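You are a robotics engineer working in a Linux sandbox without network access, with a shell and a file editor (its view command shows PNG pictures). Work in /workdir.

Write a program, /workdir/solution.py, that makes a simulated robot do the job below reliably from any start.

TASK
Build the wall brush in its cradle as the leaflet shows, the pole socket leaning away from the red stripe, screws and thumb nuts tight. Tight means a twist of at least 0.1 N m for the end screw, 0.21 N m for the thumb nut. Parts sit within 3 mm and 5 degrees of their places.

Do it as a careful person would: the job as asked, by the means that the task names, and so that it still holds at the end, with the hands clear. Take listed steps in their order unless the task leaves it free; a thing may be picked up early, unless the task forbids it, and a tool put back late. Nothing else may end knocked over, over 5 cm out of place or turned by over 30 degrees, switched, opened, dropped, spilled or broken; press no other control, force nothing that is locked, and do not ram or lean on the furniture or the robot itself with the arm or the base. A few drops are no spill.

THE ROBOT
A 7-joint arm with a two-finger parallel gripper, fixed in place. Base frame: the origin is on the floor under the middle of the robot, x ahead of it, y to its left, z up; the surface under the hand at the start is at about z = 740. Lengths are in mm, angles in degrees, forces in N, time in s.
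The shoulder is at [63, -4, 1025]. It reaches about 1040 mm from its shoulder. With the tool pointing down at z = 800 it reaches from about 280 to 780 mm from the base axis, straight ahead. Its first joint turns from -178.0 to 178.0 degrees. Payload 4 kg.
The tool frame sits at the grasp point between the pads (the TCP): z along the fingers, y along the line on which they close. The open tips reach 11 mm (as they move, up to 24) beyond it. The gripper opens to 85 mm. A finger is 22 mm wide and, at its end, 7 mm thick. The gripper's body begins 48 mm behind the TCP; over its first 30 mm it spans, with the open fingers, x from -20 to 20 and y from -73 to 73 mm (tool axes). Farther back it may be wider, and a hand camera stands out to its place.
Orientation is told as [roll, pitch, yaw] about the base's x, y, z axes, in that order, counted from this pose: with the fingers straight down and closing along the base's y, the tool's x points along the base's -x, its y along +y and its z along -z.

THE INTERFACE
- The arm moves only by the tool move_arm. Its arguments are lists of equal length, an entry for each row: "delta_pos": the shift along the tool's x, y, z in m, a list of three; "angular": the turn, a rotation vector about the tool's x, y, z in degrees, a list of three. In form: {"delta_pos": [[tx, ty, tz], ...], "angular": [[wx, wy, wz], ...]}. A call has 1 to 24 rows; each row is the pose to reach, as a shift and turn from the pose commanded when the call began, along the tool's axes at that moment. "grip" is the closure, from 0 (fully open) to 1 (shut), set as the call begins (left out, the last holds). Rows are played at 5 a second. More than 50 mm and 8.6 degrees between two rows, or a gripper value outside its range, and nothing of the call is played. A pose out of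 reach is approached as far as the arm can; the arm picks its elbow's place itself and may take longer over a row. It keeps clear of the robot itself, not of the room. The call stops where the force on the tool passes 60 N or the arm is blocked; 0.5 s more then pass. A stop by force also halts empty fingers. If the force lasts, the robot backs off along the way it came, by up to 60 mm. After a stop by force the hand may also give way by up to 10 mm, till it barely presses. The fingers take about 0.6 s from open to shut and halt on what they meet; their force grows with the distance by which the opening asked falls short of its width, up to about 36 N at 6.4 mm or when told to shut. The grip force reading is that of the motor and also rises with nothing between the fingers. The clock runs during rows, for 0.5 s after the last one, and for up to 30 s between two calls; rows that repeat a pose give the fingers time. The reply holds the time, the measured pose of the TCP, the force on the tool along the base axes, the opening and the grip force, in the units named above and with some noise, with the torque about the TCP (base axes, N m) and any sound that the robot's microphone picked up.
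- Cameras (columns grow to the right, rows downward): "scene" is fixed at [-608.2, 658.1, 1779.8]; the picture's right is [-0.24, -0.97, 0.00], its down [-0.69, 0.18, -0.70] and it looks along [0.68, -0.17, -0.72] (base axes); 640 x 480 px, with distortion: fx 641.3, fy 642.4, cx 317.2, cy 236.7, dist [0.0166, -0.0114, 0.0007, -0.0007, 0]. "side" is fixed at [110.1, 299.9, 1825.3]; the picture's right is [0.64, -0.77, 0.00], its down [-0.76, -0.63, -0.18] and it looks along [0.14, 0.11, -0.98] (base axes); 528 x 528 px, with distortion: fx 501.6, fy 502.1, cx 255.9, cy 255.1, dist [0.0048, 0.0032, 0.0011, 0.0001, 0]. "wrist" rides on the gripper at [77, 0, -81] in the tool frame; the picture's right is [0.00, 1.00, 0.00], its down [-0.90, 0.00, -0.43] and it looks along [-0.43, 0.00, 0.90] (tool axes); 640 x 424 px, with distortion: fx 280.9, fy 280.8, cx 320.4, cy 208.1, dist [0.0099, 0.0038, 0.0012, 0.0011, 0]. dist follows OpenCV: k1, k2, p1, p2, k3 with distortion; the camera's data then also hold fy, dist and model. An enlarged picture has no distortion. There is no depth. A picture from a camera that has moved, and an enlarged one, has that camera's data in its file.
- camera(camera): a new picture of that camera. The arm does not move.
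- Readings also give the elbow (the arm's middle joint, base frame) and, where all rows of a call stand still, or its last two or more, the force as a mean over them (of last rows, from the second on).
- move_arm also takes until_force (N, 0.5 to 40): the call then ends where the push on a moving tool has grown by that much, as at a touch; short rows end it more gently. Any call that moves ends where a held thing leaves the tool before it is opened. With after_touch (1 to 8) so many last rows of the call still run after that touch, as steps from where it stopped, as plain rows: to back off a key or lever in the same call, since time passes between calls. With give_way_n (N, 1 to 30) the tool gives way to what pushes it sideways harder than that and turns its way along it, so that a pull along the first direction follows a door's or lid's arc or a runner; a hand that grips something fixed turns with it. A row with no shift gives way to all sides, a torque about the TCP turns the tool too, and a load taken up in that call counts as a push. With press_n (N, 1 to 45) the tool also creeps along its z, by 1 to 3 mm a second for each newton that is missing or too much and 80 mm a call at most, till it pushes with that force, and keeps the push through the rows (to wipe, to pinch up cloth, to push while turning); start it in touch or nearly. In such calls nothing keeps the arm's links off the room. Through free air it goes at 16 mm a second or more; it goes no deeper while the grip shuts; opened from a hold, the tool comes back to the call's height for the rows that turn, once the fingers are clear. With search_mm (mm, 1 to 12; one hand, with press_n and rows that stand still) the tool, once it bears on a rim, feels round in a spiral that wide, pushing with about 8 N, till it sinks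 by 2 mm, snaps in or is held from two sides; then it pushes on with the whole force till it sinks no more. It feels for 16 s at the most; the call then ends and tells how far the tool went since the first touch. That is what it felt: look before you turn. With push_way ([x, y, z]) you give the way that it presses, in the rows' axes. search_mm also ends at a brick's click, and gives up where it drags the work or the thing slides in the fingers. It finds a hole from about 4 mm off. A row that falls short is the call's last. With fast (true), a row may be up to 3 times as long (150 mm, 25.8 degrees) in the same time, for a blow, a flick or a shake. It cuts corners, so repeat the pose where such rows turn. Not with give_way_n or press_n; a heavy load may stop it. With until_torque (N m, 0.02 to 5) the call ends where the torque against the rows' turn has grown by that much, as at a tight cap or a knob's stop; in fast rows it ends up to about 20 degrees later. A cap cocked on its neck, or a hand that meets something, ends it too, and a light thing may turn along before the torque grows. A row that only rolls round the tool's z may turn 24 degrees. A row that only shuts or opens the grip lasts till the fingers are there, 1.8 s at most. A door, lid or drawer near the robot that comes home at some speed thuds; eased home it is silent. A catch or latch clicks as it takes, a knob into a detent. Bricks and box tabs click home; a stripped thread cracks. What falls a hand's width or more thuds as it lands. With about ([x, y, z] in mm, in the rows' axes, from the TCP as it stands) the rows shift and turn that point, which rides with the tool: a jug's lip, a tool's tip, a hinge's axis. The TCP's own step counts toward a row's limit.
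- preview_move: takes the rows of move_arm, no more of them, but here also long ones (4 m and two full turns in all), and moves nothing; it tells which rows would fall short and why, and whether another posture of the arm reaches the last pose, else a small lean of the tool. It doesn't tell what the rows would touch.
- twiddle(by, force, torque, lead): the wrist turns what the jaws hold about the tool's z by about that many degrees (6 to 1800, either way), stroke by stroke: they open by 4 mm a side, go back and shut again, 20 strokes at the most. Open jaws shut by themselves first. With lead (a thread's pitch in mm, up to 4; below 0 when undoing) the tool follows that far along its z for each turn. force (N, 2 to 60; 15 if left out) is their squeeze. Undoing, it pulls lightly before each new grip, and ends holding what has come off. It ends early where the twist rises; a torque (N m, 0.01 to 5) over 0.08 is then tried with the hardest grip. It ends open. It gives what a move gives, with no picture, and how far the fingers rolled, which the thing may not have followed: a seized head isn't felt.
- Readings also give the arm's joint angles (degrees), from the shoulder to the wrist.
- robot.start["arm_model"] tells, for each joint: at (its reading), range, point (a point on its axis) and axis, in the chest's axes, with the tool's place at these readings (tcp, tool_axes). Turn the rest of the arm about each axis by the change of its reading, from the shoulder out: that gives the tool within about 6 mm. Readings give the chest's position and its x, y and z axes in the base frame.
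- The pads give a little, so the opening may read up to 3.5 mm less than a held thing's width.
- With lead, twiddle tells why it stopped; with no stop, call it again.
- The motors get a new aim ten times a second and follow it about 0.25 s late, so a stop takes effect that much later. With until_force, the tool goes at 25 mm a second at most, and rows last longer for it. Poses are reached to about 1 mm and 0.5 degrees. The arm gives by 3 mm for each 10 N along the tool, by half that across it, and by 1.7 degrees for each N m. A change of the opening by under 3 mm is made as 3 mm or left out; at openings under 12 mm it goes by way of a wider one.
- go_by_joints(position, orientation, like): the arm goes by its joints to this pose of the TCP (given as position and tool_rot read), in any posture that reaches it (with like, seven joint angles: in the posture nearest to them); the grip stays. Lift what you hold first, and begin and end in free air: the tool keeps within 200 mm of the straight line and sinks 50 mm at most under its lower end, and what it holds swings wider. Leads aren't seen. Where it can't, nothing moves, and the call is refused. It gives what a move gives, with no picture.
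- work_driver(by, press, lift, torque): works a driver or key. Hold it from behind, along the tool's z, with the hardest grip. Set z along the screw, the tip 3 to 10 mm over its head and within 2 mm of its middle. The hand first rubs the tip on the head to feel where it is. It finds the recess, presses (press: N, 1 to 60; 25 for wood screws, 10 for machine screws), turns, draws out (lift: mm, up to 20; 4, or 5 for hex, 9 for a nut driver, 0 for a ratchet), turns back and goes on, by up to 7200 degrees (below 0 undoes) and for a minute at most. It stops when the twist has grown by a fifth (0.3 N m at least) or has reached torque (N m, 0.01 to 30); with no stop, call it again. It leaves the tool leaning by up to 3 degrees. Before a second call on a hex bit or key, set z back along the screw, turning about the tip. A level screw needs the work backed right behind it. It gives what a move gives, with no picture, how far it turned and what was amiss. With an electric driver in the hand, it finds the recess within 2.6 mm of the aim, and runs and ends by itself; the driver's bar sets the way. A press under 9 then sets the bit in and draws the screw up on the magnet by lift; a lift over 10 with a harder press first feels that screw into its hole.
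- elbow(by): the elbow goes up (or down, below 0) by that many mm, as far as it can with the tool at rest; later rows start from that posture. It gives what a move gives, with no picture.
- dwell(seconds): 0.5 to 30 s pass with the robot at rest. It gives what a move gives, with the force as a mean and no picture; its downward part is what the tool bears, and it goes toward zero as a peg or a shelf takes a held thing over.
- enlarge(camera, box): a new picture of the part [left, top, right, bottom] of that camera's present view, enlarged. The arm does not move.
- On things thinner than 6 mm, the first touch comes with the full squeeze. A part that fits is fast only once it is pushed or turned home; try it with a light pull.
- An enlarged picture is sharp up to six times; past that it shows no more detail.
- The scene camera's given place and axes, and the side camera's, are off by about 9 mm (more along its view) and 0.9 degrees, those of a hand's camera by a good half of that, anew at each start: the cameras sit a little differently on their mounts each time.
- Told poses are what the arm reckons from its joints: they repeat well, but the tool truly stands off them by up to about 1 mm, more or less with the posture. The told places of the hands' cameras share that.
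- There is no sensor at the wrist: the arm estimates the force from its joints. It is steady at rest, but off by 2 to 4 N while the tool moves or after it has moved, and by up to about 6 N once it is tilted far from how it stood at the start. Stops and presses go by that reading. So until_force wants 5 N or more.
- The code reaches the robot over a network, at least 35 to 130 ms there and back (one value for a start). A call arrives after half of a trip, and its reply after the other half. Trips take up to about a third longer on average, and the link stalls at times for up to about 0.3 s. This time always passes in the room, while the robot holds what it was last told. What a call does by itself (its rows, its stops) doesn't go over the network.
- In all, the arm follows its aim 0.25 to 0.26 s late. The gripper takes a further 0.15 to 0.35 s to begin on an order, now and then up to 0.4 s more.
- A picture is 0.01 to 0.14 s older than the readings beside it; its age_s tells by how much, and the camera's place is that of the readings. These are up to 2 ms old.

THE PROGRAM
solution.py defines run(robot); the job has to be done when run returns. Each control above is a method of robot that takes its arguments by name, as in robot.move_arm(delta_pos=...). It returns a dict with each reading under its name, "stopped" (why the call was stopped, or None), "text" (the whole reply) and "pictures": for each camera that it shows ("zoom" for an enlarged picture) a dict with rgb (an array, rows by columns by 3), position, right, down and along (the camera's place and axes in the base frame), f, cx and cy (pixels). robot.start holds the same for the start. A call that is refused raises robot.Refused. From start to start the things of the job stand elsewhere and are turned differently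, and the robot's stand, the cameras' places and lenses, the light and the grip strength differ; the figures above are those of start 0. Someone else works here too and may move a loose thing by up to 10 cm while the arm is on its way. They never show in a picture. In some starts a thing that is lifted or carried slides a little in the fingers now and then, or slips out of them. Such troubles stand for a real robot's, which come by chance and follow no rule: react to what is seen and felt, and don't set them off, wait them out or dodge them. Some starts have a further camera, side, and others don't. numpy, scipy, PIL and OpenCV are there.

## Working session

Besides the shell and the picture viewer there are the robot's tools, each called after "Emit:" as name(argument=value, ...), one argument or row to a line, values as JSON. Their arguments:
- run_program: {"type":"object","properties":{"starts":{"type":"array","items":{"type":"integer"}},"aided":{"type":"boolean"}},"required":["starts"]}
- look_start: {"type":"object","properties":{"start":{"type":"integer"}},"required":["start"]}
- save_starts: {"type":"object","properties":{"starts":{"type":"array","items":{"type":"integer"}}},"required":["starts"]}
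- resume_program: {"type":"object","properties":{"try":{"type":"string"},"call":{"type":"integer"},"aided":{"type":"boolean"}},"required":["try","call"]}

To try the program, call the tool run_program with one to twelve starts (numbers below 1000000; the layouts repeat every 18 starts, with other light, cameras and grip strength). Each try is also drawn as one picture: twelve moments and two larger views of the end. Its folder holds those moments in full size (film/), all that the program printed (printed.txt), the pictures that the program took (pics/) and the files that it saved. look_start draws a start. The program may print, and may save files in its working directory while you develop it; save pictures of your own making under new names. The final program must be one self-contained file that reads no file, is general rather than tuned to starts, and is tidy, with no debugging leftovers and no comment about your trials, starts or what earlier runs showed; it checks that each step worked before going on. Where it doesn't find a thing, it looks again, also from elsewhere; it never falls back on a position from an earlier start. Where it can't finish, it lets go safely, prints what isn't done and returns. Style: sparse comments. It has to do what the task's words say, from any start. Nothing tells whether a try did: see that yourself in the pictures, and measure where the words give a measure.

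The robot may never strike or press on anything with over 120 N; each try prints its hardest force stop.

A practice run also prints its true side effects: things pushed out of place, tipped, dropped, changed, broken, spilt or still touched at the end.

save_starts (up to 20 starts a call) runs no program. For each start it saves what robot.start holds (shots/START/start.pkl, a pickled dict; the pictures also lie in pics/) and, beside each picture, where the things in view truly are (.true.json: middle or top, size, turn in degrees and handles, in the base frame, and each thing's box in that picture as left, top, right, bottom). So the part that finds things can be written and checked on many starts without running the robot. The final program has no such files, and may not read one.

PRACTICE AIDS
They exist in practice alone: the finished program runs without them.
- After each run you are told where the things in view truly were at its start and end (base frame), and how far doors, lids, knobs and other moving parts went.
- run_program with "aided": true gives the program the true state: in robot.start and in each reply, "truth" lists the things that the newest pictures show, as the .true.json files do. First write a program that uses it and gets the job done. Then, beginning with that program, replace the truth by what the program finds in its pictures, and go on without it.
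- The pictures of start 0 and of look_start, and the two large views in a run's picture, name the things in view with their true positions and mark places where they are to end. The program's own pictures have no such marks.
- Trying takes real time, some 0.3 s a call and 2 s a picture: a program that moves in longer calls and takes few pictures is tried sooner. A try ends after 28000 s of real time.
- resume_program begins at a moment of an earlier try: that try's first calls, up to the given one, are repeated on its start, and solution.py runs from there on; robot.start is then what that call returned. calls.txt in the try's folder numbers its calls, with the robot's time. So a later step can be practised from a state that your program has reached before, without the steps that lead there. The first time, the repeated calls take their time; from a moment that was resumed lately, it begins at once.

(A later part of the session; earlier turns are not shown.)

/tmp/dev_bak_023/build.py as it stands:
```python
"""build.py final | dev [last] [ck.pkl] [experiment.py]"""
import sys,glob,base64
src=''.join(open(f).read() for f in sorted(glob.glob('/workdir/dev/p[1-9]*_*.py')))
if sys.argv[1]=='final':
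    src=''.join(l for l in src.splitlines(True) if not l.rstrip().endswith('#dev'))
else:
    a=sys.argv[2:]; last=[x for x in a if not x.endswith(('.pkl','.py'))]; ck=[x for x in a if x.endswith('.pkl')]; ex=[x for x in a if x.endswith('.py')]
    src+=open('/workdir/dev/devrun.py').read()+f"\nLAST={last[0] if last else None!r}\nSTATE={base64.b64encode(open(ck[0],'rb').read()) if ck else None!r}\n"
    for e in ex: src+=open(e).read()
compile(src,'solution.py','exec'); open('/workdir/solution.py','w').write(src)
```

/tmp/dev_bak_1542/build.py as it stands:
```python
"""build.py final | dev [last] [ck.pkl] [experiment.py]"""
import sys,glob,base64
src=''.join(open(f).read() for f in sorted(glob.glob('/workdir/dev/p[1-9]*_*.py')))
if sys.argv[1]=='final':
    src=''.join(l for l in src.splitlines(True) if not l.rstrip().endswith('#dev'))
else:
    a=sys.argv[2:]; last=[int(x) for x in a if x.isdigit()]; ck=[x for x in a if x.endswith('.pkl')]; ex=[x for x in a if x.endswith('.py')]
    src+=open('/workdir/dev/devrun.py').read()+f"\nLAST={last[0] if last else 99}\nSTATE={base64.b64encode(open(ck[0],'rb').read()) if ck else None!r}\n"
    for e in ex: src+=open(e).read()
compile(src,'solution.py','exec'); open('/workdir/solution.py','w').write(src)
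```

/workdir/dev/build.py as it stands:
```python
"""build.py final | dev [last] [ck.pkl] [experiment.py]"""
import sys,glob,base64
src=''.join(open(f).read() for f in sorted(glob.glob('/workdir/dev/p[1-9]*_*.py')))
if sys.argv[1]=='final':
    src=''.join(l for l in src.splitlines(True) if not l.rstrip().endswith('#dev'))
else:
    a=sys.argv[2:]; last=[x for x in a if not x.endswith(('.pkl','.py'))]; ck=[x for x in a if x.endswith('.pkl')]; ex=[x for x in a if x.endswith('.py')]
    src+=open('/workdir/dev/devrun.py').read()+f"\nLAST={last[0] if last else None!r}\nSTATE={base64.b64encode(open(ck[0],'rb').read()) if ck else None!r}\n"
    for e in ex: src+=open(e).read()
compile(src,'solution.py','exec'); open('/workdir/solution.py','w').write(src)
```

```bash
cd /workdir; cat dev/p7_bench.py; cat dev/devrun.py
```

```text
# ---------------------------------------------------------------- looking about

def surround(point, radius):
    return np.asarray(point) + radius * np.r_[np.eye(3)[:2], -np.eye(3)[:2]]


class Bench:
    """Knows what stands where, moves the hand between these things and looks for them."""

    def __init__(self, robot):
        self.arm = Arm(robot)
        self.eye = Eye(self.arm)
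        self.things, self.lost, self.cradle, self.outline = [], [], None, None
        self.level, self.unknown = TABLE_TOP, TALLEST
        self.held, self.in_hand, self.sought = None, None, None
        self.arcs = itertools.islice(itertools.cycle(SURVEYS), 7)

    def others(self, *without):
        return [thing for thing in self.things if thing is not self.held and thing not in without]

    def obstacles(self, *without, sunk=0.0):
        return boxes_of(self.others(*without)) + [box(3000, 3000, (0, self.level + self.unknown - sunk))]

    def bulk(self):
        """Points on the hand and on what it holds."""
        points = np.r_[finger_points(round(self.arm.opening)), BODY_POINTS]
        if self.held:
            points = np.r_[points, skin(placed(self.in_hand, self.held.shape.boxes), 14)]
        return points

    def travel(self, goal):
        self.arm.travel(goal, self.bulk(), self.obstacles())

    def view_of(self, shape, pose, margin=10.0):
        corners = skin(placed(pose, [(centre, half + margin) for centre, half in shape.boxes]), 40)
        return self.eye.look(corners)

    def vantage(self, point, away, skip=0):
        """A free pose from which the camera looks steeply down on the point."""
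        arm, sight = self.arm, apply(turn(y=-18), UP)
        outward, now = bearing(point - arm.shoulder), yaw_and_lean(arm.pose)[0]
        choices = []
        for spin, out, side in itertools.product(range(-120, 121, 30), range(0, 50, 8), (-12, 0, 12)):
            yaw, lean = outward - 180 + spin, polar(out, outward) + polar(side, outward + 90)
            pose = tool_pose((0, 0, 0), yaw, lean)
            pose[:3, 3] = point - apply(pose, self.eye.mount[:3, 3] + away * sight)
            slant = np.degrees(np.arccos(-(pose[:3, :3] @ sight)[2]))
            choices.append((slant + 0.3 * norm(lean) + 0.06 * abs(wrap(yaw - now)), pose))
        poses = np.array([pose for _, pose in sorted(choices, key=lambda choice: choice[0])])
        points, boxes = self.bulk(), self.obstacles()
        free = (pose for pose in poses[arm.slack(poses) > 3] if arm.clearance(pose, points, boxes)[0] > 25)
        for pose in itertools.islice(free, skip, None):
            return pose
        raise Trouble('there is no place to look from')

    def survey(self, radius=560.0, side=-90.0):
        """Pictures of the whole table, taken along an arc."""
        arm, views = self.arm, []
        bearings = self.middle + np.linspace(-42, 58, 7) * -np.sign(side)
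        if abs(wrap(bearing(arm.pose[:3, 3] - arm.shoulder) - bearings[0])) > 50:
            bearings = bearings[::-1]
        for angle in bearings:
            pose = tool_pose([*(arm.shoulder[:2] + polar(radius, angle)), self.level + 340], angle + side)
            self.travel(pose)
            views.append(self.eye.look(apply(pose, [[160, -350, 340], [160, 350, 340], [-200, 0, 340]])))
        return views

    def get_bearings(self):
        """Finds the cradle, calibrates the camera on its stripe and charts the table."""
        arm, scene = self.arm, self.arm.robot.start['pictures']['scene']
        rgb, camera = scene['rgb'].astype(float), camera_pose(scene)
        rows, cols = np.nonzero((rgb[..., 2] > 1.5 * rgb[..., 0]) & (rgb[..., 2] > 40))
        rays = np.c_[cols - scene['cx'], rows - scene['cy'], np.full(len(rows), scene['f'])] @ camera[:3, :3].T
        blue = camera[:3, 3] + rays * ((self.level + 15 - camera[2, 3]) / rays[:, 2:]) - arm.shoulder
        blue = blue[norm(blue[:, :2]) < 950]
        self.middle = bearing(np.median(blue, 0) if len(blue) > 50 else arm.pose[:3, 3] - arm.shoulder)
        arm.line(shift(z=max(self.level + 350 - arm.pose[2, 3], 1)) @ arm.pose)
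        arm.raise_elbow()
        arm.mend_posture()
        for radius, side in SURVEYS:
            self.things, self.unknown, self.eye.error = [], TALLEST, np.eye(4)
            views = self.survey(radius, side)
            self.eye.balance_on(views)
            plan = Plan(shift(*arm.shoulder[:2], self.level) @ turn(z=self.middle - 90) @ shift(y=560), (600, 380), 3)
            try:
                cradle = find_cradle(plan, views)
                self.things = [Thing(LEAFLET, find_leaflet(cradle, views)),
                               Thing(DRIVER, plan.match(DRIVER, views)[0][1])]
                self.unknown = 100.0
                cradle = self.calibrate(cradle)
            except Trouble as trouble:
                print(f'{trouble}; looking again')
                continue
            self.cradle, self.level = Thing(CRADLE, cradle, built=True), cradle[2, 3]
            self.things, self.unknown = [self.cradle], 0.0
            return self.chart(views, first=True)
        raise Trouble('the cradle was not found')

    def calibrate(self, cradle):
        stripe, views = apply(cradle, [0, -34, 8]), []
        facing = bearing(stripe - self.arm.shoulder) - 180
        for spin, x, y, height in [(135, 0, 0, 160), (90, 0, -140, 160), (90, 0, 140, 160), (45, 0, 0, 160),
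                                   (0, -110, 0, 130), (-45, 0, 0, 160), (-90, 0, 0, 260), (-135, 0, 0, 160)]:
            pose = tool_pose(stripe, facing + spin) @ shift(-x, -y, -height)
            if self.arm.slack(pose)[0] > 1 and self.arm.clearance(pose, self.bulk(), self.obstacles())[0] > 15:
                self.travel(pose)
                views.append(self.eye.look(apply(cradle, [[x, y, 8] for x in (-125, 125) for y in (-60, 45)])))
        cradle, share = calibrate(self.eye, views, cradle)
        note('calibrated', untwist(self.eye.error), untwist(cradle), share, len(views))  #dev
        if share < 0.6 or len(views) < 4:
            raise Trouble('the stripe was not seen well')
        return cradle

    def count(self, kind):
        return sum(thing.shape.kind is kind for thing in self.things)

    def misses(self, kind, pose):
        """How often this kind of thing was sought here in vain."""
        return sum(lost.shape.kind is kind and gap(lost.pose, pose)[0] < 25 for lost in self.lost)

    def chart(self, views, first=False):
        """Replaces what is known of the loose things by what these pictures show."""
        cradle = self.cradle.pose
        self.outline = find_table(cradle, views)
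        self.things = [thing for thing in self.things if thing.built or thing is self.held]
        self.things.append(Thing(LEAFLET, find_leaflet(cradle, views)))
        for kind, count in STOCK.items():
            for shape in states(kind):
                missing = count - self.count(kind)
                if missing > 0 and (shape is kind or not first):
                    plan = Plan(cradle @ shift(y=-20), (620, 330), 3 if shape.radius > 20 else 2)
                    found = spot(shape, plan, views, self.others(), self.outline, missing + 3)
                    note('chart', shape.name, [round(mark, 2) for mark, _ in found], *[err(shape, pose) for _, pose in found[:missing]])  #dev
                    found = sorted(((mark - 0.15 * self.misses(kind, pose), pose) for mark, pose in found),
                                   key=lambda item: -item[0])
                    least = 0.12 if shape is SCREW else 0.4 if shape is kind else 0.5
                    self.things += [Thing(shape, pose) for mark, pose in found[:missing] if mark > least]
            if kind is DRIVER and self.count(TOOL_BLOCK) and not self.count(DRIVER):
                self.things.append(Thing(DRIVER, self.loose(TOOL_BLOCK).pose @ DRIVER_HOLE))

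    def loose(self, kind):
        """The nearest thing of this kind that is not built in yet."""
        while not (found := [thing for thing in self.things if thing.shape.kind is kind and not thing.built]):
            arc = next(self.arcs, None)
            if not arc:
                raise Trouble(f'no {kind.name} was found')
            self.chart(self.survey(*arc))
        return min(found, key=lambda thing: norm(thing.place - self.cradle.place))

    def sight(self, thing):
        """Looks at a loose thing from here; True if it is about where it was thought to be."""
        if thing.shape is DRIVER:
            return self.sight_driver(thing)
        view = self.view_of(thing.shape, thing.pose)
        pose, mark = refine(thing.shape, thing.pose, [view], boxes_of(self.others(thing)))
        note('sight', thing.shape.name, mark, untwist(inv(thing.pose) @ pose), err(thing.shape, pose), show=(view, thing.shape, pose))  #dev
        if mark > 0.45:
            thing.pose = pose
        return mark > 0.45

    def sight_driver(self, driver):
        """Looks at the tool block; True if the screwdriver stands in it."""
        if not self.sight(self.loose(TOOL_BLOCK)):
            return False
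        driver.pose = self.loose(TOOL_BLOCK).pose @ DRIVER_HOLE
        view = self.eye.look(apply(driver.pose, lathe((84, 50), (190, 50))))
        pose, share = fit(DRIVER, driver.pose, [view], (1, 1, 1, 1.5, 1.5, 0.02), (8, 5, 2, 1))
        note('standing', share, untwist(inv(driver.pose) @ pose), err(DRIVER, pose), show=(view, DRIVER, pose))  #dev
        return share > 0.25

    def recognise(self, kind, middle, reach, view, count):
        """The likeliest things of this kind within reach of the middle, upright or fallen, as (mark, thing)."""
        found = []
        for shape in states(kind):
            plan = Plan(shift(*middle[:2], self.level), [reach + shape.radius] * 2, np.clip(shape.radius / 12, 1.5, 3))
            found += [(mark + 0.08 * (shape is kind), Thing(shape, pose))
                      for mark, pose in spot(shape, plan, [view], self.others(), self.outline, count)]
        found.sort(key=lambda item: -item[0])
        note('recognise', [(round(mark, 2), states(kind).index(thing.shape), thing.place[:2].round()) for mark, thing in found[:4]], show=found and (view, found[0][1].shape, found[0][1].pose))  #dev
        return [(mark, thing) for mark, thing in found if mark > (0.28 if kind is SCREW else 0.55)]

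    def look_down(self, point, away, radius, unknown, skip=0):
        """A picture from above, the hand keeping clear of unknown things of this height."""
        self.unknown = unknown
        try:
            self.travel(self.vantage(point, away, skip))
        finally:
            self.unknown = 0.0
        return self.eye.look(surround(point, radius))

    def search(self, thing):
        """Looks round the place from which a thing has gone; it is forgotten if it is not there."""
        kind, middle = thing.shape.kind, np.r_[thing.place[:2], self.level]
        away, unknown = {DRIVER: (440, 200), TOOL_BLOCK: (440, 100)}.get(kind, (340, 100))
        self.things.remove(thing)
        for skip in (0, 9):
            view = self.look_down(middle, away, 140 + kind.radius, unknown, skip)
            for _, found in self.recognise(kind, middle, 145, view, 4)[:2]:
                if kind.fallen:
                    near = self.look_down(found.place, 190 + 1.5 * found.shape.radius, 20 + 1.7 * found.shape.radius, 50)
                    found = next((other for _, other in self.recognise(kind, found.place, 25, near, 1)), None)
                if found:
                    thing.shape, thing.pose = found.shape, found.pose
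                    return self.things.append(thing)
        self.lost.append(thing)


import pickle, base64, time, traceback
np.set_printoptions(suppress=True, precision=1, linewidth=200)
NM={'brush frame':FRAME,'brush back':BACK,'vinyl bristle block':WHITE,'concrete bristle block':BLACK,'grout bristle block':YELLOW,'pole socket':SOCKET,'thumb nut':NUT,'tool block':TOOL_BLOCK,'end screw':SCREW,'frame rest':REST,'screw block':SCREW_BLOCK,'leaflet':LEAFLET,'cross screwdriver':DRIVER}
SHAPES={s.name:s for s in list(NM.values())+[CRADLE,HEAD]}
SHAPES.update({f'{k.name}#{i}':s for k in list(SHAPES.values()) for i,s in enumerate(k.fallen)})
KEY={v:k for k,v in SHAPES.items()}
DEV=dict(n=0,truth=[],log=[],shown=0)
def err(shape,pose):
    pose=pose@shape.rest; shape=shape.kind
    c=[t for t in DEV['truth'] if NM.get(t['name']) is shape]
    if not c: return ''
    pts=skin(shape.boxes,50); mid=apply(pose,(pts.min(0)+pts.max(0))/2)
    t=min(c,key=lambda t:norm(mid-t['centre']))
    return f"[true {np.array(t['centre'])-mid} y{wrap(t['yaw']-heading(pose),shape.period or 1e-9):.0f} t{t['tilt']}]"
def note(*a,show=None):
    line=f"{DEV['n']} "+' '.join(f'{x:.2f}' if isinstance(x,(float,np.floating)) else str(x) for x in a)
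    open('notes.txt','a').write(line+'\n')
    if a[0]=='TROUBLE':
        DEV['troubles']=DEV.get('troubles',0)+1
        if DEV['troubles']>=globals().get('MAXT',5): raise Halt
    if show:
        v,sh,T=show; im=np.clip(v.colours[...,::-1],0,255).astype(np.uint8).copy()
        for p in v.project(apply(T,contour(v,sh,T)[0])):
            if abs(p).max()<5000: cv2.circle(im,(int(round(p[0]*16)),int(round(p[1]*16))),10,(0,255,0),-1,cv2.LINE_AA,4)
        cv2.imwrite(f"fit_{DEV['n']:04d}_{a[0]}.jpg",im)
class Proxy:
    def __init__(s,robot): s._r=robot; s.clock=0; s.start=robot.start; s.Refused=robot.Refused
    def __getattr__(s,name):
        f=getattr(s._r,name)
        def g(**k):
            DEV['n']+=1; DEV['made']=DEV.get('made',0)+1
            if DEV['made']>globals().get('MAXC',1150): raise Halt
            r=f(**k); s.clock=r.get('clock') or s.clock
            if r.get('position') is not None: open('moves.txt','a').write(f"{DEV['n']} {name} {len(k.get('delta_pos',[]))} {np.array(k.get('delta_pos',[[0]])[-1])*1000} {np.array(k.get('angular',[[0]])[-1])} -> {r['position']} {r['tool_rot']} F{r['contact_force']} M{r.get('moment')} w{r['gripper_width']} q{r['joint angles']} {r['stopped'] or ''}\n")
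            if r.get('truth') and r.get('pictures'): DEV['truth']=r['truth']
            if name not in('move_arm','enlarge','elbow') and (name!='twiddle' or r['stopped']): note(name,k,r['text'][:900].replace('\n',' | '))
            elif r.get('stopped') and 'until_force' not in k: note('stopped',r['stopped'])
            for l in r['text'].split('\n'):
                if 'sound' in l or 'thud' in l or 'click' in l: note('sound',l[:200])
            return r
        return g
def dump(job,i):
    st=dict(i=i,n=DEV['n'],things=[(KEY[t.shape],t.pose,t.built) for t in job.things],error=job.eye.error,balance=job.eye.balance,
            outline=job.outline,level=job.level,middle=getattr(job,'middle',0),asked=job.arm.asked,load=job.arm.load,
            held=job.things.index(job.held) if job.held else None,in_hand=job.in_hand,tight=job.tight,reply={k:v for k,v in job.arm.reply.items() if k not in('pictures','truth')},
            start={k:(v if k!='pictures' else {'wrist':dict(v['wrist'],rgb=v['wrist']['rgb'].shape)}) for k,v in job.arm.robot.start.items() if k!='truth'})
    pickle.dump(st,open(f"ck_{DEV['n']:04d}_{i}.pkl",'wb'))
def restore(robot,st):
    now=robot.start; s=st['start']; s['pictures']['wrist']['rgb']=np.zeros(s['pictures']['wrist']['rgb'],np.uint8)
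    robot.start=s; job=Job(robot)
    job.arm.read(now if now.get('position') is not None else st.get('reply',{})); job.tight=st.get('tight',set())
    job.things=[Thing(SHAPES[n],p,b) for n,p,b in st['things']]; job.cradle=job.things[0]
    job.eye.error,job.eye.balance,job.outline,job.level,job.middle,job.unknown=st['error'],st['balance'],st['outline'],st['level'],st['middle'],0.0
    job.arm.asked,job.arm.load,job.in_hand=st['asked'],st['load'],st['in_hand']; job.held=None if st['held'] is None else job.things[st['held']]
    DEV['n']=st['n']; return job
class Halt(BaseException): pass
def stepped(job,name):
    note('== done',name,job.arm.robot.clock,round(time.process_time())); DEV['i']=DEV.get('i',0)+1; dump(job,DEV['i'])
    if name==LAST: raise Halt
def run(robot):
    robot=Proxy(robot)
    if STATE: st=pickle.loads(base64.b64decode(STATE)); job=restore(robot,st); DEV['i']=st['i']
    else: job=Job(robot)
    DEV['job']=job
    try: experiment(job) if 'experiment' in globals() else job.build()
    except Halt: pass
    left=[step[0] for step in job.steps_left()]; note('END',left[:2]); print('Not done: '+left[0] if left else 'The brush is built.')
```

```bash
cd /workdir; cat dev/p8_hand.py
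```

```text
# ---------------------------------------------------------------- grasps

Grasp = collections.namedtuple('Grasp', 'pose width cost final spare', defaults=[16])


def pinch(width, floor, spin, lean, x=0.0, roll=0.0):
    """The tool's pose in a part's frame, with the lowest corner of the fingers at the height of floor."""
    rise = np.abs(np.sin(np.radians([lean, roll]))) @ [11, width / 2 + 7.5]
    return shift(x, 0, floor + rise) @ turn(z=spin) @ turn(x=roll) @ turn(y=lean) @ TOOL_DOWN @ shift(z=-fingertip(width))


@functools.lru_cache(None)
def grasps(shape):
    """Ways to hold a part; those that are not final only serve to fetch it nearer."""
    def tilted(lean):
        return abs(lean) * (1 if lean > 0 else 1.6)

    if isinstance(shape, Fallen):
        return list(righting_pinches(shape))
    if shape in (FRAME, BACK):
        return [Grasp(pinch(50, 1 if roll else 2, spin, lean, x, roll), 50, tilted(lean) + abs(x) / 3 + 4 * abs(roll), not roll)
                for spin in (0, 180) for lean in range(-24, 33, 4) for x in (0, -12, 12, -24, 24, -40, 40)
                for roll in (0, -3, 3, -6, 6, -9, 9) if (shape is FRAME or abs(x) < 30) and not (roll and x % 24)]
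    if shape is SOCKET:
        return [Grasp(TUBE @ shift(z=66) @ turn(z=spin) @ turn(y=lean) @ TOOL_DOWN, 30,
                      0.3 * abs(wrap(spin - 90, 180)) + 0.3 * tilted(lean)
                      + 0.5 * slope(TUBE @ turn(z=spin) @ turn(y=lean)), True)
                for spin in range(0, 360, 15) for lean in range(-45, 46, 5)]
    if shape is NUT:
        return [Grasp(pinch(28, 6, spin, lean), 28, tilted(lean), lean == 0)
                for spin in range(0, 360, 15) for lean in (0, 6, 12, 18, 26, 34, -8, -16)]
    if shape is SCREW:
        return [screw_pinch(spin, lean, offset) for spin in range(0, 360, 90) for lean in range(-36, 37, 4)
                for offset in (0, -8.5, 8.5) if offset * lean <= 70]
    if shape is DRIVER:
        return [Grasp(shift(z=154) @ turn(z=spin) @ TOOL_DOWN, 28, 0, True) for spin in range(0, 360, 60)]
    return [Grasp(pinch(46 if spin % 180 else 36, 39.5, spin, lean), 46 if spin % 180 else 36, tilted(lean),
                  spin % 180 == 0 and -16 <= lean <= 28)
            for spin in range(0, 360, 90) for lean in range(-28, 41, 4)]


def screw_pinch(spin, lean, offset):
    """By the head, or else end to end; the more the pads lean, the nearer their low corner takes it."""
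    width, along = (26, 13) if spin % 180 else (11, 22.7)
    pose, point = pinch(width, 0.6, spin, lean), apply(SCREW_AXIS, [0, 0, along])
    corner = offset or -np.sign(lean) * max(11 - 3 / max(abs(np.sin(np.radians(lean))), 0.1), 0)
    level = pose[:3, 0] * [1, 1, 0]
    pose = shift(*level * (apply(inv(pose), point)[0] - corner) / (level @ level)) @ pose
    final = spin == 180 and -32 <= lean <= -8 and not offset
    return Grasp(pose, width, abs(lean + 20) if final else abs(lean) + 25 * (width > 11) + 2 * abs(offset), final)


def righting_pinches(shape):
    """Pinches on a fallen part; with the final ones the hand clears the table after the part is turned up, too."""
    def clear(pose):
        return apply(pose, finger_points(shape.width))[:, 2].min() > 0.4 and apply(pose, BODY_POINTS)[:, 2].min() > 9

    for spin, lean in itertools.product((90, 270), range(-64, 65, 4)):
        pose = shift(*shape.spot) @ turn(z=spin) @ turn(y=lean) @ TOOL_DOWN @ shift(z=6 - fingertip(shape.width))
        after = slope(shape.righted @ pose @ TOOL_DOWN)
        final = after < 66 and clear(shape.righted @ pose)
        if clear(pose):
            yield Grasp(pose, shape.width, max(abs(lean), after * final) / 2 + 8 * (lean < 0), final)


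def turned(shape, pose):
    """The poses of a part that are as good as this one."""
    if shape is SCREW:
        return [pose @ SCREW_AXIS @ turn(z=angle) @ inv(SCREW_AXIS) for angle in range(0, 360, 10)]
    return [pose @ turn(z=angle) for angle in range(0, 360, shape.period or 15)]


def alike(shape, pose, like):
    return min(turned(shape, pose), key=lambda other: gap(other, like)[1])


def drawn_back(shape, tool):
    """The tool's pose with the fingers clear of the part."""
    return tool @ shift(z=-{SOCKET: 58, DRIVER: 66}.get(shape, 42))


# ---------------------------------------------------------------- taking and putting

class Handler(Bench):
    """Takes things up and puts them down."""

    def room(self, poses, opening, boxes):
        """The fingers' clearance, or that of the body of the hand less a margin."""
        return min(self.arm.clearance(poses, finger_points(opening), boxes).min(),
                   self.arm.clearance(poses, BODY_POINTS, boxes).min() - 5)

    def pickings(self, thing, pose, choices):
        """Those grasps that the arm can make on the thing at this pose, each with a cost."""
        arm, boxes = self.arm, self.obstacles(thing, sunk=10)
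        tools = np.array([[pose @ grasp.pose, drawn_back(thing.shape, pose @ grasp.pose)] for grasp in choices])
        slack = arm.slack(tools).reshape(-1, 2).min(1)
        out = []
        for i in sorted(np.flatnonzero(slack > 2), key=lambda i: choices[i].cost)[:260]:
            for spare in (16, 8):
                room = self.room([tools[i, 0], tools[i, 0] @ shift(z=-20), tools[i, 1]], choices[i].width + spare, boxes)
                if room > 1:
                    cost = choices[i].cost + 3 * max(8 - room, 0) + max(10 - slack[i], 0) + 2 * (16 - spare)
                    out.append((cost, choices[i]._replace(spare=spare)))
                if not -4 < room <= 1:
                    break
            if len(out) >= 70:
                break
        return out

    def choose(self, pickings, targets, boxes, limit=160):
        """The best grasp and target, as (cost, grasp, target), or None."""
        pairs = [(cost, grasp, target) for cost, grasp in pickings for target in targets]
        if not pairs:
            return None
        tools = np.array([target @ grasp.pose for _, grasp, target in pairs])
        slack = np.minimum(self.arm.slack(tools), self.arm.slack(shift(z=45) @ tools))
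        costs = np.array([pair[0] for pair in pairs]) + 0.7 * np.maximum(20 - slack, 0)
        best = None
        for i in [i for i in np.argsort(costs) if slack[i] > 3][:limit]:
            if best and costs[i] > best[0]:
                break
            _, grasp, target = pairs[i]
            room = self.room([tools[i], shift(z=45) @ tools[i]], round(grasp.width) + 12, boxes)
            cost = costs[i] + 2 * max(14 - room, 0)
            if room > 2 and (not best or cost < best[0]):
                best = cost, grasp, target
        return best

    def free_places(self, thing, shape):
        """Lists of poses in which the thing, as this shape, can be left within easy reach, the best first."""
        if shape is DRIVER:
            hole = self.loose(TOOL_BLOCK).pose @ DRIVER_HOLE
            yield from ([hole], turned(DRIVER, hole))
            return
        points = Plan(self.cradle.pose, (460, 260), 20).points(0).reshape(-1, 3)
        boxes, cloud, small = boxes_of(self.others(thing)), skin(shape.boxes, 12), min(shape.radius, 30)
        room = np.min([distance(points + UP * z, boxes) for z in (5, 45, 90)] + [inset(self.outline, points)], 0)
        cost = (np.maximum(small + 50 - room, 0) * 4 + np.abs(norm((points - self.arm.shoulder)[:, :2]) - 560)
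                + 0.25 * norm(points - thing.place))
        tried = [np.zeros(3)]
        for point in points[[i for i in np.argsort(cost) if room[i] > small + 12]]:
            poses = [shift(*point) @ turn(z=yaw) for yaw in range(0, 360, 20)] * bool(norm(tried - point).min() > 25)
            poses = [pose for pose in poses if distance(apply(pose, cloud), boxes).min() > 12
                     and inset(self.outline, apply(pose, cloud)).min() > 0]
            if poses:
                tried.append(point)
                yield poses

    def plan(self, thing, targets):
        """A grasp, where to go with it, and whether that is a target or first a place on the table."""
        shape, choices = thing.shape, grasps(thing.shape)
        finals = sorted((grasp for grasp in choices if grasp.final), key=lambda grasp: grasp.cost)
        if isinstance(shape, Fallen):
            stands = itertools.islice(self.free_places(thing, shape.following), 5)
            targets = [place @ shape.righted for places in stands for place in places]
            beyond = self.obstacles(thing, sunk=16)
        else:
            beneath = [other for other in self.things if other.built and other.shape is not SOCKET]
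            beyond = self.obstacles(thing, *([] if shape in (SCREW, DRIVER) else beneath))
        direct = self.choose(self.pickings(thing, thing.pose, finals), targets, beyond)
        note('plan', shape.name, direct and (round(direct[0]), direct[1].spare, untwist(direct[1].pose @ TOOL_DOWN)))  #dev
        pickings = [] if shape is DRIVER or (direct and direct[0] < 60) else self.pickings(thing, thing.pose, choices)
        for places in itertools.islice(self.free_places(thing, shape), 0 if not pickings else 4 if direct else 20):
            options = []
            for place in places:
                first = self.choose(pickings, [place], self.obstacles(thing, sunk=16), 12)
                then = first and self.choose(self.pickings(thing, place, finals[:30]), targets, beyond)
                if then and (not direct or then[0] < direct[0] - 20):
                    options.append((first[0] + 2 * then[0], first[1], place))
            if options:
                return min(options, key=lambda option: option[0])[1:] + (False,)
        if direct:
            return direct[1], direct[2], True
        raise Trouble(f'the {shape.name} cannot be reached')

    def take(self, kind, targets):
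        """Grips a loose part so that it can go to one of the targets, and returns that target."""
        for _ in range(12):
            target = self.go_for(self.loose(kind), targets)
            if self.held:
                return target
        raise Trouble(f'the {kind.name} could not be taken')

    def go_for(self, thing, targets):
        """Takes the thing, or else does what must come first: finds it anew, fetches it nearer or sets it up."""
        shape, planned, self.sought = thing.shape, thing.pose, thing
        grasp, target, direct = self.plan(thing, targets)
        if abs(self.arm.asked - grasp.width - grasp.spare) > 1:
            self.arm.grip(grasp.width + grasp.spare)
        self.travel(drawn_back(shape, planned @ grasp.pose))
        if not self.sight(thing):
            self.search(thing)
        elif np.less(gap(planned, thing.pose), (6, 12)).all():
            self.pick(thing, grasp)
            if not direct:
                self.set_down(target)
            elif isinstance(shape, Fallen):
                thing.shape, self.in_hand = shape.following, self.in_hand @ inv(shape.righted)
                self.set_down(target @ inv(shape.righted))
        return target

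    def pick(self, thing, grasp):
        arm, goal = self.arm, thing.pose @ grasp.pose
        arm.line(drawn_back(thing.shape, goal) @ shift(z=8))
        if arm.line(goal, step=4, until_force=9):
            raise Trouble(f'the fingers met something at the {thing.shape.name}')
        if gap(arm.pose, goal)[0] > 0.7:
            arm.settle(goal, 0.5)
        arm.grip(0)
        note('pick', thing.shape.name, arm.opening, arm.reply['gripper_force'], arm.force, untwist(inv(goal) @ arm.pose))  #dev
        if not -4.5 < arm.opening - grasp.width < (4 if thing.shape.kind is DRIVER else 2):
            arm.grip(grasp.width + grasp.spare)
            raise Trouble(f'the fingers did not close on the {thing.shape.name}')
        askew = untwist(inv(goal) @ arm.pose) * [1, 0, 1, 0, 1, 0]
        self.held, self.in_hand, arm.load = thing, inv(grasp.pose @ twist(askew)), arm.opening
        arm.line(arm.within_reach(shift(z=82 if thing.shape is DRIVER else 14) @ arm.pose), step=6)
        self.check_hold()

    def tool_for(self, pose):
        return pose @ inv(self.in_hand)

    def check_hold(self):
        """Measures how the part sits in the fingers."""
        shape = self.held.shape
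        if shape is not DRIVER and not isinstance(shape, Fallen):
            pose, mark = self.held_screw() if shape is SCREW else self.held_face()
            if mark < 0.3:
                raise Trouble(f'the {shape.name} is not seen in the fingers')
            self.in_hand = pose

    def held_face(self):
        shape = self.held.shape
        view = self.view_of(shape, self.arm.pose @ self.in_hand, 6)
        pose, share = fit(shape, self.in_hand, [view], (1.5, 1.5, 0.5, 0.5, 0.5, 1), held=True)
        loose, better = fit(shape, self.in_hand, [view], (5, 5, 5, 8, 8, 8), (9, 7, 4, 2, 1, 0.6), held=True)
        note('hold', shape.name, share, untwist(inv(self.in_hand) @ pose), better, untwist(inv(self.in_hand) @ loose), err(shape, self.arm.pose @ pose), show=(view, shape, view.tool @ pose))  #dev
        return (loose, better) if better > share + 0.2 else (pose, share)

    def held_screw(self):
        view = self.eye.look(surround((self.arm.pose @ self.in_hand)[:3, 3], 25))
        pose, mark = snug(SCREW, view.tool @ self.in_hand, view, (1.5, 1.2, 0.5, 0, 1.5, 5))
        note('outline', mark, untwist(inv(view.tool @ self.in_hand) @ pose), err(SCREW, pose), show=(view, SCREW, pose))  #dev
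        return inv(view.tool) @ pose, mark

    def gauge_driver(self, spot):
        """Touches a flat spot with the bit to learn how far it reaches."""
        arm = self.arm
        touching = shift(*spot - (arm.pose @ self.in_hand)[:3, 3]) @ arm.pose
        arm.line(shift(z=32) @ touching)
        if not arm.line(shift(z=-14) @ touching, step=1.5, until_force=7):
            raise Trouble('the bit touched nothing')
        self.in_hand[2, 3] += (arm.pose @ self.in_hand)[2, 3] - spot[2]
        arm.line(shift(z=24) @ arm.pose)
        self.sight_bit()

    def sight_bit(self):
        """Measures how the screwdriver leans in the fingers."""
        for reach in (2.5, 14):
            view = self.eye.look(surround((self.arm.pose @ self.in_hand)[:3, 3], 18 + reach))
            bit, mark = snug(BIT, view.tool @ self.in_hand, view, (reach, reach, 0, 0, 0, 12))
            note('bit', mark, untwist(inv(view.tool @ self.in_hand) @ bit), 'tip', (inv(view.tool) @ bit)[:3, 3], err(DRIVER, bit), show=(view, BIT, bit))  #dev
            if mark > 0.42:
                x, y = (inv(view.tool @ self.in_hand) @ bit)[:2, 3]
                self.in_hand = self.in_hand @ shift(x, y) @ turn(*np.degrees(np.array([y, -x]) / self.in_hand[2, 3]))
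                return

    def lower(self, target, force=8.0):
        """Sinks the part straight onto the target till it bears; returns how far it stays above."""
        arm, goal = self.arm, self.tool_for(target)
        height = arm.pose[2, 3] - goal[2, 3]
        steps = np.r_[np.arange(height - 3, 3, -3), np.arange(min(3, height - 0.5), -4, -0.8)]
        arm.play([shift(z=z) @ goal for z in steps], until_force=force)
        note('lower', self.held.shape.name, str(arm.reply['stopped'])[:30], arm.force, untwist(inv(target) @ arm.pose @ self.in_hand))  #dev
        return arm.pose[2, 3] - goal[2, 3]

    def feel_in(self, target, reach, press=10.0):
        """Feels round for the opening with the part bearing on its rim; returns how far it stays above."""
        arm = self.arm
        arm.play([arm.pose], rest=1, press_n=press, search_mm=reach, push_way=(-arm.pose[2, :3]).tolist())
        note('feel', arm.reply['text'].replace('\n', ' | ')[:60], arm.reply['stopped'], arm.reply['text'][-300:].replace('\n', ' | '), arm.force, untwist(inv(target) @ arm.pose @ self.in_hand))  #dev
        return arm.pose[2, 3] - self.tool_for(target)[2, 3]

    def seat(self, target, height, within=1.8):
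        """Brings the part home from this height above its place."""
        for reach in (3, 5):
            self.arm.settle(self.tool_for(shift(z=height) @ target))
            if self.lower(target) < within or self.feel_in(target, reach) < within:
                return
            self.arm.line(self.tool_for(shift(z=height + 6) @ target), step=8)
            self.check_hold()
        raise Trouble(f'the {self.held.shape.name} did not go home')

    def release(self, pose):
        arm, thing = self.arm, self.held
        thing.pose, self.held, self.sought = pose, None, None
        arm.grip(arm.opening + 12)
        arm.line(arm.within_reach(drawn_back(thing.shape, arm.pose)), step=10)
        return thing

    def set_down(self, place):
        """Puts the screwdriver into its block, or a part on the bare table."""
        if self.held.shape is DRIVER:
            return self.sheathe(place)
        self.travel(self.arm.within_reach(self.tool_for(shift(z=22) @ place)))
        self.check_hold()
        self.arm.line(self.tool_for(shift(z=9) @ place))
        self.lower(place)
        return self.release(place)

    def sheathe(self, place):
        block = self.loose(TOOL_BLOCK)
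        self.travel(self.tool_for(shift(z=96) @ place))
        spin = heading(inv(block.pose) @ place)
        if not self.sight(block):
            self.search(block)
            raise Trouble('the tool block has moved')
        self.gauge_driver(apply(block.pose, [20, 0, TOOL_BLOCK.top]))
        place = block.pose @ DRIVER_HOLE @ turn(z=spin)
        self.seat(place, 70, 6)
        driver = self.release(place)
        if not self.sight(driver):
            self.sought = driver
            raise Trouble('the screwdriver does not stand in its block')
        return driver

    def put_away(self):
        thing = self.held
        picking = [(0, Grasp(inv(self.in_hand), self.arm.opening, 0, False))]
        for places in self.free_places(thing, thing.shape):
            choice = self.choose(picking, places, self.obstacles(thing, sunk=16))
            if choice:
                return self.set_down(choice[2])
        raise Trouble(f'there is no room to put the {thing.shape.name} down')

    def recover(self):
        """Frees the hand after a step that went wrong, and looks again at the part that it was after."""
        arm, thing = self.arm, self.held or self.sought
        if self.held and arm.load is not None:
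            arm.line(arm.within_reach(shift(z=45) @ arm.pose), step=8)
            self.put_away()
            return
        if self.held:
            self.held, thing.pose = None, shift(*(arm.pose @ self.in_hand)[:2, 3], self.level)
            arm.grip(40)
        else:
            arm.line(arm.within_reach(arm.pose @ shift(z=-45)), step=10)
        self.sought = None
        if thing in self.things and not thing.built:
            self.search(thing)
```

```bash
cd /workdir; cat dev/p9_job.py
```

```text
# ---------------------------------------------------------------- the job

BLOCKS = (WHITE, BLACK, YELLOW, BLACK, WHITE)
SCREW_TWIST, NUT_TWIST = 0.24, 0.32
HEAD_LOOSE, HEAD_TIGHT, SCREW_PITCH, RECESS = 9.0, 3.9, 1.0, 3.4
NUT_START, NUT_TRAVEL, NUT_PITCH, STROKE = 30.5, 7.5, 1.25, 75.0


class Job(Handler):
    def __init__(self, robot):
        super().__init__(robot)
        self.tight, self.hand_clear = set(), False

    def built(self, shape, x=0):
        """The part that is built in at this place along the cradle, or None."""
        return next((thing for thing in self.things if thing.shape is shape and thing.built
                     and abs(apply(inv(self.cradle.pose), thing.place)[0] - x) < 20), None)

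    def remeasure(self, thing, around=None):
        """Fits a built part afresh from where the hand is; True if it is in its place."""
        view = self.view_of(thing.shape, thing.pose) if around is None else self.eye.look(around)
        veils = boxes_of(self.others(thing, self.cradle))
        if self.held:
            veils += placed(self.arm.pose @ self.in_hand, self.held.shape.boxes)
        pose, share = fit(thing.shape, thing.pose, [view], (2, 2, 0.05, 0.02, 0.02, 0.6), (4, 2, 1, 0.6), veils)
        note('remeasure', thing.shape.name, share, untwist(inv(thing.pose) @ pose), err(thing.shape, pose), show=(view, thing.shape, pose))  #dev
        found = share > 0.4 and np.less(gap(pose, thing.pose), (5, 4)).all()
        if found:
            thing.pose = pose
        return found

    def confirm(self, check, thing):
        """Makes the check from here, and if it fails, from two other places."""
        for skip in (0, 12):
            if check(thing):
                return True
            self.travel(self.vantage(thing.place, 230, skip))
        return check(thing)

    def build_in(self, pose):
        thing = self.release(pose)
        if not self.confirm(self.remeasure, thing):
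            raise Trouble(f'the {thing.shape.name} is not seen in its place')
        thing.built = True

    def lay_frame(self):
        place = self.cradle.pose @ shift(z=LEDGE)
        target = self.take(FRAME, turned(FRAME, place))
        self.travel(self.tool_for(shift(z=26) @ target))
        self.check_hold()
        self.seat(target, 12)
        self.build_in(place)

    def set_block(self, shape, x):
        frame, window = self.built(FRAME), shift(x, 0, FRAME.top - 38)
        target = self.take(shape, turned(shape, frame.pose @ window))
        self.travel(self.tool_for(shift(z=62) @ target))
        self.arm.line(self.tool_for(shift(z=50) @ target))
        self.check_hold()
        self.remeasure(frame, surround(apply(frame.pose, [x, 0, FRAME.top]), 80))
        target = alike(shape, frame.pose @ window, target)
        self.arm.settle(self.tool_for(shift(z=42) @ target), 0.9)
        if self.arm.line(self.tool_for(shift(z=19) @ target), step=3, until_force=8):
            raise Trouble('the bristles missed the window')
        self.seat(target, 15)
        self.build_in(target)

    def lay_back(self):
        place = self.built(FRAME).pose @ shift(z=FRAME.top)
        target = self.take(BACK, turned(BACK, place))
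        self.travel(self.tool_for(shift(z=30) @ target))
        self.check_hold()
        self.seat(target, 13)
        self.build_in(place)
        self.travel(self.vantage(place[:3, 3], 280))
        self.remeasure(self.built(BACK))

    def find_head(self, head):
        """Measures where a screw's head stands; False if there is none."""
        view = self.eye.look(surround(head.place, 20))
        veils = placed(self.arm.pose @ self.in_hand, self.held.shape.boxes) if self.held else ()
        pose, mark = snug(HEAD, head.pose, view, (2, 2, 0.3, 0, 0, 0), veils)
        note('head', mark, untwist(inv(head.pose) @ pose), show=(view, HEAD, pose))  #dev
        if mark > 0.5:
            head.pose = pose
        return mark > 0.5

    def find_hole(self, hole):
        """Where the hole shows between the fingers that hold a screw over it."""
        view = self.eye.look(surround(hole[:3, 3], 16))
        seen, mark = snug(HOLE, hole, view, (3.5, 3.5, 0, 0, 0, 0), placed(view.tool @ self.in_hand, SCREW.boxes))
        note('hole', mark, untwist(inv(hole) @ seen)[:2], 'ahead', (seen - hole)[:3, 3] @ unit(view.tool[:3, 2] * [1, 1, 0]), show=(view, HOLE, seen))  #dev
        return seen if mark > 0.45 else hole

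    def stand_screw(self, x):
        arm, hole = self.arm, self.built(BACK).pose @ shift(x, 0, BACK.top)
        target = self.take(SCREW, turned(SCREW, hole @ shift(z=-4) @ inv(SCREW_AXIS)))
        self.travel(self.tool_for(shift(z=36) @ target))
        self.check_hold()
        for ahead in (0, -1.7, 1.7, -3.2, 3.2, 0):
            arm.line(self.tool_for(shift(z=15) @ target), step=8)
            self.check_hold()
            aim = shift(*ahead * unit(arm.pose[:3, 2] * [1, 1, 0])) @ self.find_hole(hole)
            place = alike(SCREW, aim @ shift(z=-8) @ inv(SCREW_AXIS), target)
            arm.settle(self.tool_for(shift(z=13) @ place), 0.5, (self.in_hand @ SCREW_AXIS)[:3, 3])
            if self.lower(place) < 1.8:
                break
        else:
            if self.feel_in(place, 4) > 1.8:
                raise Trouble('the screw did not go into its hole')
        self.things.remove(self.release(place))
        if not self.confirm(self.find_head, Thing(HEAD, aim @ shift(z=HEAD_LOOSE))):
            raise Trouble('the screw does not stand in its hole')
        self.things.append(Thing(HEAD, hole @ shift(z=HEAD_LOOSE), built=True))

    def poised(self, point):
        """The tool straight down with the bit's tip at the point and the last joint wound back for a stroke."""
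        poses = [tool_pose(point, yaw) @ shift(*-self.in_hand[:3, 3]) for yaw in range(0, 360, 10)]
        return poses[np.abs(self.arm.posture(poses)[0][:, 6] - 130).argmin()]

    def turn_screw(self, head):
        """One stroke, in steps that get short near the end; tells if the bit kept its recess and the twist rose."""
        arm, tip, start = self.arm, self.in_hand[:3, 3], self.poised(head.place + 3 * UP)
        home = self.built(BACK).place[2] + BACK.top + HEAD_TIGHT
        arm.settle(start, 0.5, tip)
        arm.line(shift(z=-8) @ start, step=1, until_force=5)
        turned, firm, seated = 0.0, 0, False
        while firm == 1 or (firm == 0 and turned < (270 if seated else 90)):
            step = 12.0 if firm else 90.0 if head.place[2] > home + 1.6 else 22.5
            arm.roll(step, 8, tip, press_n=7)
            turned += step
            seated = abs((arm.pose @ self.in_hand)[2, 3] + RECESS - head.place[2]) < 1.6
            note('step', step, (arm.pose @ self.in_hand)[:3, 3] - head.place, head.place[2] - home, arm.force, arm.reply['moment'][2])  #dev
            head.pose[2, 3] = max(head.place[2] - seated * SCREW_PITCH * step / 360, home)
            firm = firm + 1 if seated and arm.reply['moment'][2] > SCREW_TWIST else 0
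        arm.line(shift(z=24) @ arm.pose, step=8)
        arm.roll(-turned, 23, tip)
        arm.raise_elbow()
        return seated, firm > 1

    def drive_screw(self, x):
        back, head = self.built(BACK), self.built(HEAD, x)
        if not self.held:
            self.take(DRIVER, turned(DRIVER, shift(z=20) @ head.pose))
        self.travel(self.poised(head.place + 32 * UP))
        seated = False
        for _ in range(14):
            if not seated:
                self.gauge_driver(apply(back.pose, [x - 23 * np.sign(x), 0, BACK.top]))
                self.arm.line(self.poised(head.place + 16 * UP))
                if not self.confirm(self.find_head, head):
                    self.things.remove(head)
                    raise Trouble('the screw is not in its hole')
            self.travel(self.poised(head.place + 16 * UP))
            self.sight_bit()
            if norm(self.in_hand[:2, 3]) > 6:
                raise Trouble('the screwdriver sits askew in the fingers')
            seated, tight = self.turn_screw(head)
            if tight:
                return self.tight.add(x)
        raise Trouble('the screw did not come tight')

    def driver_stowed(self):
        return any(thing.shape is DRIVER for thing in self.others())

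    def stow_driver(self):
        if self.held:
            self.put_away()
        elif self.loose(DRIVER).shape is not DRIVER:
            self.go_for(self.loose(DRIVER), [])

    def set_socket(self):
        back = self.built(BACK)
        self.take(SOCKET, [back.pose @ shift(z=BACK.top)])
        self.travel(self.tool_for(back.pose @ shift(z=BACK.top + 42)))
        self.check_hold()
        self.remeasure(back)
        self.seat(back.pose @ shift(z=BACK.top), 25)
        self.build_in(back.pose @ shift(z=BACK.top))

    def stroke_start(self, x, sunk=0.0):
        """The tool's pose on a nut, such that a stroke from there clears the socket's tube."""
        nut, spin = self.built(BACK).pose @ shift(x, 0, NUT_START), 55 if x < 0 else 200
        return shift(z=-sunk) @ min((nut @ pinch(28, 6, spin + side, 0) for side in (0, 180)),
                                    key=lambda pose: abs(self.arm.posture(pose @ turn(z=STROKE / 2))[0][0, 6]))

    def stroke(self, start, torque=NUT_TWIST, by=STROKE):
        """Turns a nut by one stroke and rolls back; returns how far that draws it down and whether the twist rose."""
        arm = self.arm
        reply = arm.call('twiddle', by=by, force=15, torque=torque, lead=NUT_PITCH)
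        arm.asked = arm.opening
        arm.line(start, spin=8)
        return reply['fingers rolled'] / 360 * NUT_PITCH, 'twist' in (reply['stopped'] or '')

    def find_nut(self, nut):
        """Measures how high a nut sits on its stud; False if it is not there."""
        view = self.view_of(NUT, nut.pose)
        pose, share = fit(NUT, nut.pose, [view], (0.5, 0.5, 5, 0.02, 0.02, 0))
        note('nut', share, untwist(inv(nut.pose) @ pose), err(NUT, pose), show=(view, NUT, pose))  #dev
        if share > 0.3:
            nut.pose = shift(z=pose[2, 3] - nut.place[2]) @ nut.pose
        return share > 0.3

    def confirm_nut(self, nut):
        """Lifts the hand off the nut and returns how far the nut is down."""
        self.arm.line(shift(z=30) @ self.arm.pose, step=8)
        if not self.confirm(self.find_nut, nut):
            nut.built, self.sought = False, nut
            raise Trouble('the thumb nut is not on its stud')
        return self.sunk(nut)

    def sunk(self, nut):
        return self.built(BACK).place[2] + NUT_START - nut.place[2]

    def start_nut(self, x):
        back = self.built(BACK)

        def target():
            return shift(*apply(back.pose, [x, 0, NUT_START])) @ turn(z=heading(self.stroke_start(x) @ self.in_hand))

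        self.take(NUT, turned(NUT, back.pose @ shift(x, 0, NUT_START)))
        self.travel(self.tool_for(shift(z=32) @ target()))
        self.check_hold()
        self.remeasure(back)
        self.seat(target(), 10)
        nut = self.held
        nut.pose, nut.built, self.held, self.arm.load = target(), True, None, None
        self.stroke(self.arm.pose)
        self.confirm_nut(nut)

    def tighten_nut(self, x):
        arm, nut = self.arm, self.built(NUT, x)
        sunk, firm = np.clip(self.sunk(nut), 0, NUT_TRAVEL), 0
        if gap(arm.pose, shift(z=30) @ self.stroke_start(x, sunk))[0] > 8:
            arm.grip(44)
            self.travel(shift(z=30) @ self.stroke_start(x, sunk))
        arm.line(shift(z=22) @ self.stroke_start(x, sunk))
        if arm.line(self.stroke_start(x, sunk), step=4, until_force=9):
            raise Trouble('the fingers met something at the thumb nut')
        for _ in range(44):
            drawn, rose = self.stroke(self.stroke_start(x, sunk))
            sunk, firm = min(sunk + drawn, NUT_TRAVEL), firm + 1 if rose else 0
            if firm == 2:
                self.stroke(self.stroke_start(x, sunk), NUT_TWIST + 0.15, 30)
                break
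        nut.pose = shift(z=self.sunk(nut) - sunk) @ nut.pose
        if self.confirm_nut(nut) < NUT_TRAVEL - 2.5 or firm < 2:
            raise Trouble('the thumb nut is not tight on the socket')
        self.tight.add(x)

    def stand_back(self):
        self.travel(self.vantage(self.built(BACK).place, 330))
        self.hand_clear = True

    def steps_left(self):
        """The steps that are not done, in their order, each as its name, its method and the method's arguments."""
        steps = [(self.cradle, 'finding the cradle', self.get_bearings),
                 (self.built(FRAME), 'the frame', self.lay_frame)]
        steps += [(self.built(shape, x), f'the {shape.name} at {x} mm', self.set_block, shape, x)
                  for shape, x in zip(BLOCKS, WINDOWS)]
        steps += [(self.built(BACK), 'the back', self.lay_back)]
        steps += [(self.built(HEAD, x), f'the screw at {x} mm', self.stand_screw, x) for x in SCREW_HOLES]
        steps += [(x in self.tight, f'tightening the screw at {x} mm', self.drive_screw, x) for x in SCREW_HOLES]
        steps += [(self.driver_stowed(), 'putting the screwdriver back', self.stow_driver),
                  (self.built(SOCKET), 'the socket', self.set_socket)]
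        for x in STUDS:
            steps += [(self.built(NUT, x), f'the thumb nut at {x} mm', self.start_nut, x),
                      (x in self.tight, f'tightening the thumb nut at {x} mm', self.tighten_nut, x)]
        steps += [(self.hand_clear, 'taking the hand away', self.stand_back)]
        return [step for done, *step in steps if not done]

    def free_hand(self):
        """Recovers from a step that went wrong; as a last resort it lowers what it holds and lets go."""
        for _ in range(4):
            try:
                return self.recover()
            except Exception as trouble:
                print(f'recovering: {trouble}')
                note('TROUBLE recovering', trouble, '' if isinstance(trouble, Trouble) else traceback.format_exc())  #dev
        if self.held:
            with contextlib.suppress(Trouble):
                self.arm.line(shift(z=self.level - self.arm.pose[2, 3]) @ self.arm.pose, step=5, until_force=8)
                self.release(self.arm.pose @ self.in_hand)

    def build(self):
        tries = collections.Counter()
        while self.steps_left():
            name, method, *arguments = self.steps_left()[0]
            tries[name] += 1
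            if tries[name] > 6:
                return
            try:
                method(*arguments)
                stepped(self, name)  #dev
            except Exception as trouble:
                print(f'{name}: {trouble}')
                note('TROUBLE', name, trouble, '' if isinstance(trouble, Trouble) else traceback.format_exc())  #dev
                self.free_hand()
                stepped(self, 'recovery')  #dev


def run(robot):
    job = Job(robot)
    job.build()
    left = [step[0] for step in job.steps_left()]
    print('Not done: ' + '; '.join(left) if left else 'The brush is built.')
```

```bash
cd /workdir; ls runs/028_start54/*.pkl; python3 dev/build.py dev "putting the screwdriver back" runs/028_start54/ck_0285_12.pkl dev/lim.py && echo BUILD_OK; tail -3 solution.py | cut -c1-100
```

```text
runs/028_start54/ck_0241_10.pkl
runs/028_start54/ck_0259_11.pkl
runs/028_start54/ck_0285_12.pkl
runs/028_start54/ck_0501_13.pkl
runs/028_start54/ck_0605_14.pkl
runs/028_start54/ck_0759_15.pkl
runs/028_start54/ck_1209_16.pkl
runs/028_start54/ck_1705_17.pkl
runs/028_start54/ck_1805_18.pkl
BUILD_OK
LAST='putting the screwdriver back'
STATE=b'gASVGhkAAAAAAAB9lCiMAWmUSwyMAW6UTR0BjAZ0aGluZ3OUXZQojAZjcmFkbGWUjBZudW1weS5fY29yZS5tdWx0aWFy
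MAXT=1; MAXC=330
```

Emit:
resume_program(
  try="028_start54",
  call=285,
  aided=true,
)

```text
start 54: the program ran to its end; ended at 596 s after 72 calls; force stops 0; side effects: wb tools pz is still touched; picture: runs/030_start54/film.png
truly, at the start (base frame, mm): brush frame middle [269.0, 416.0, 756.0], turned -97.0 degrees; vinyl bristle block middle [109.0, 766.0, 764.0], turned -71.0 degrees; concrete bristle block middle [152.0, 620.0, 764.0], turned 30.0 degrees; grout bristle block middle [74.0, 546.0, 764.0], turned -140.0 degrees; concrete bristle block middle [70.0, 640.0, 764.0], turned -22.0 degrees; vinyl bristle block middle [269.0, 762.0, 764.0], turned -131.0 degrees; brush back middle [448.0, 543.0, 758.0], turned -29.0 degrees; pole socket middle [657.0, 241.0, 788.0], turned 66.0 degrees; end screw middle [378.0, 308.0, 744.0], turned 86.0 degrees; thumb nut middle [424.0, 222.0, 749.0], turned -158.0 degrees; end screw middle [504.0, 199.0, 744.0], turned -138.0 degrees; thumb nut middle [402.0, 162.0, 749.0], turned 50.0 degrees
truly, at the end (base frame, mm): brush frame middle [330.0, 470.0, 786.0], turned -45.0 degrees; brush back middle [330.0, 470.0, 810.0], turned -45.0 degrees; pole socket middle [657.0, 241.0, 788.0], turned 66.0 degrees; end screw middle [234.0, 566.0, 801.0], turned -156.0 degrees; thumb nut middle [424.0, 222.0, 749.0], turned -158.0 degrees; end screw middle [426.0, 374.0, 803.0], turned 140.0 degrees; thumb nut middle [402.0, 162.0, 749.0], turned 50.0 degrees; cross screwdriver middle [238.0, 563.0, 925.0], turned 110.0 degrees; frame rest middle [237.0, 378.0, 746.0], turned -45.0 degrees; leaflet middle [512.0, 756.0, 873.0], turned -48.0 degrees; screw block middle [481.0, 269.0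, 749.0], turned -45.0 degrees
tightening the screw at -136 mm: move_arm was refused: row 1 steps farther than a row can; nothing moved
Not done: tightening the screw at -136 mm
```

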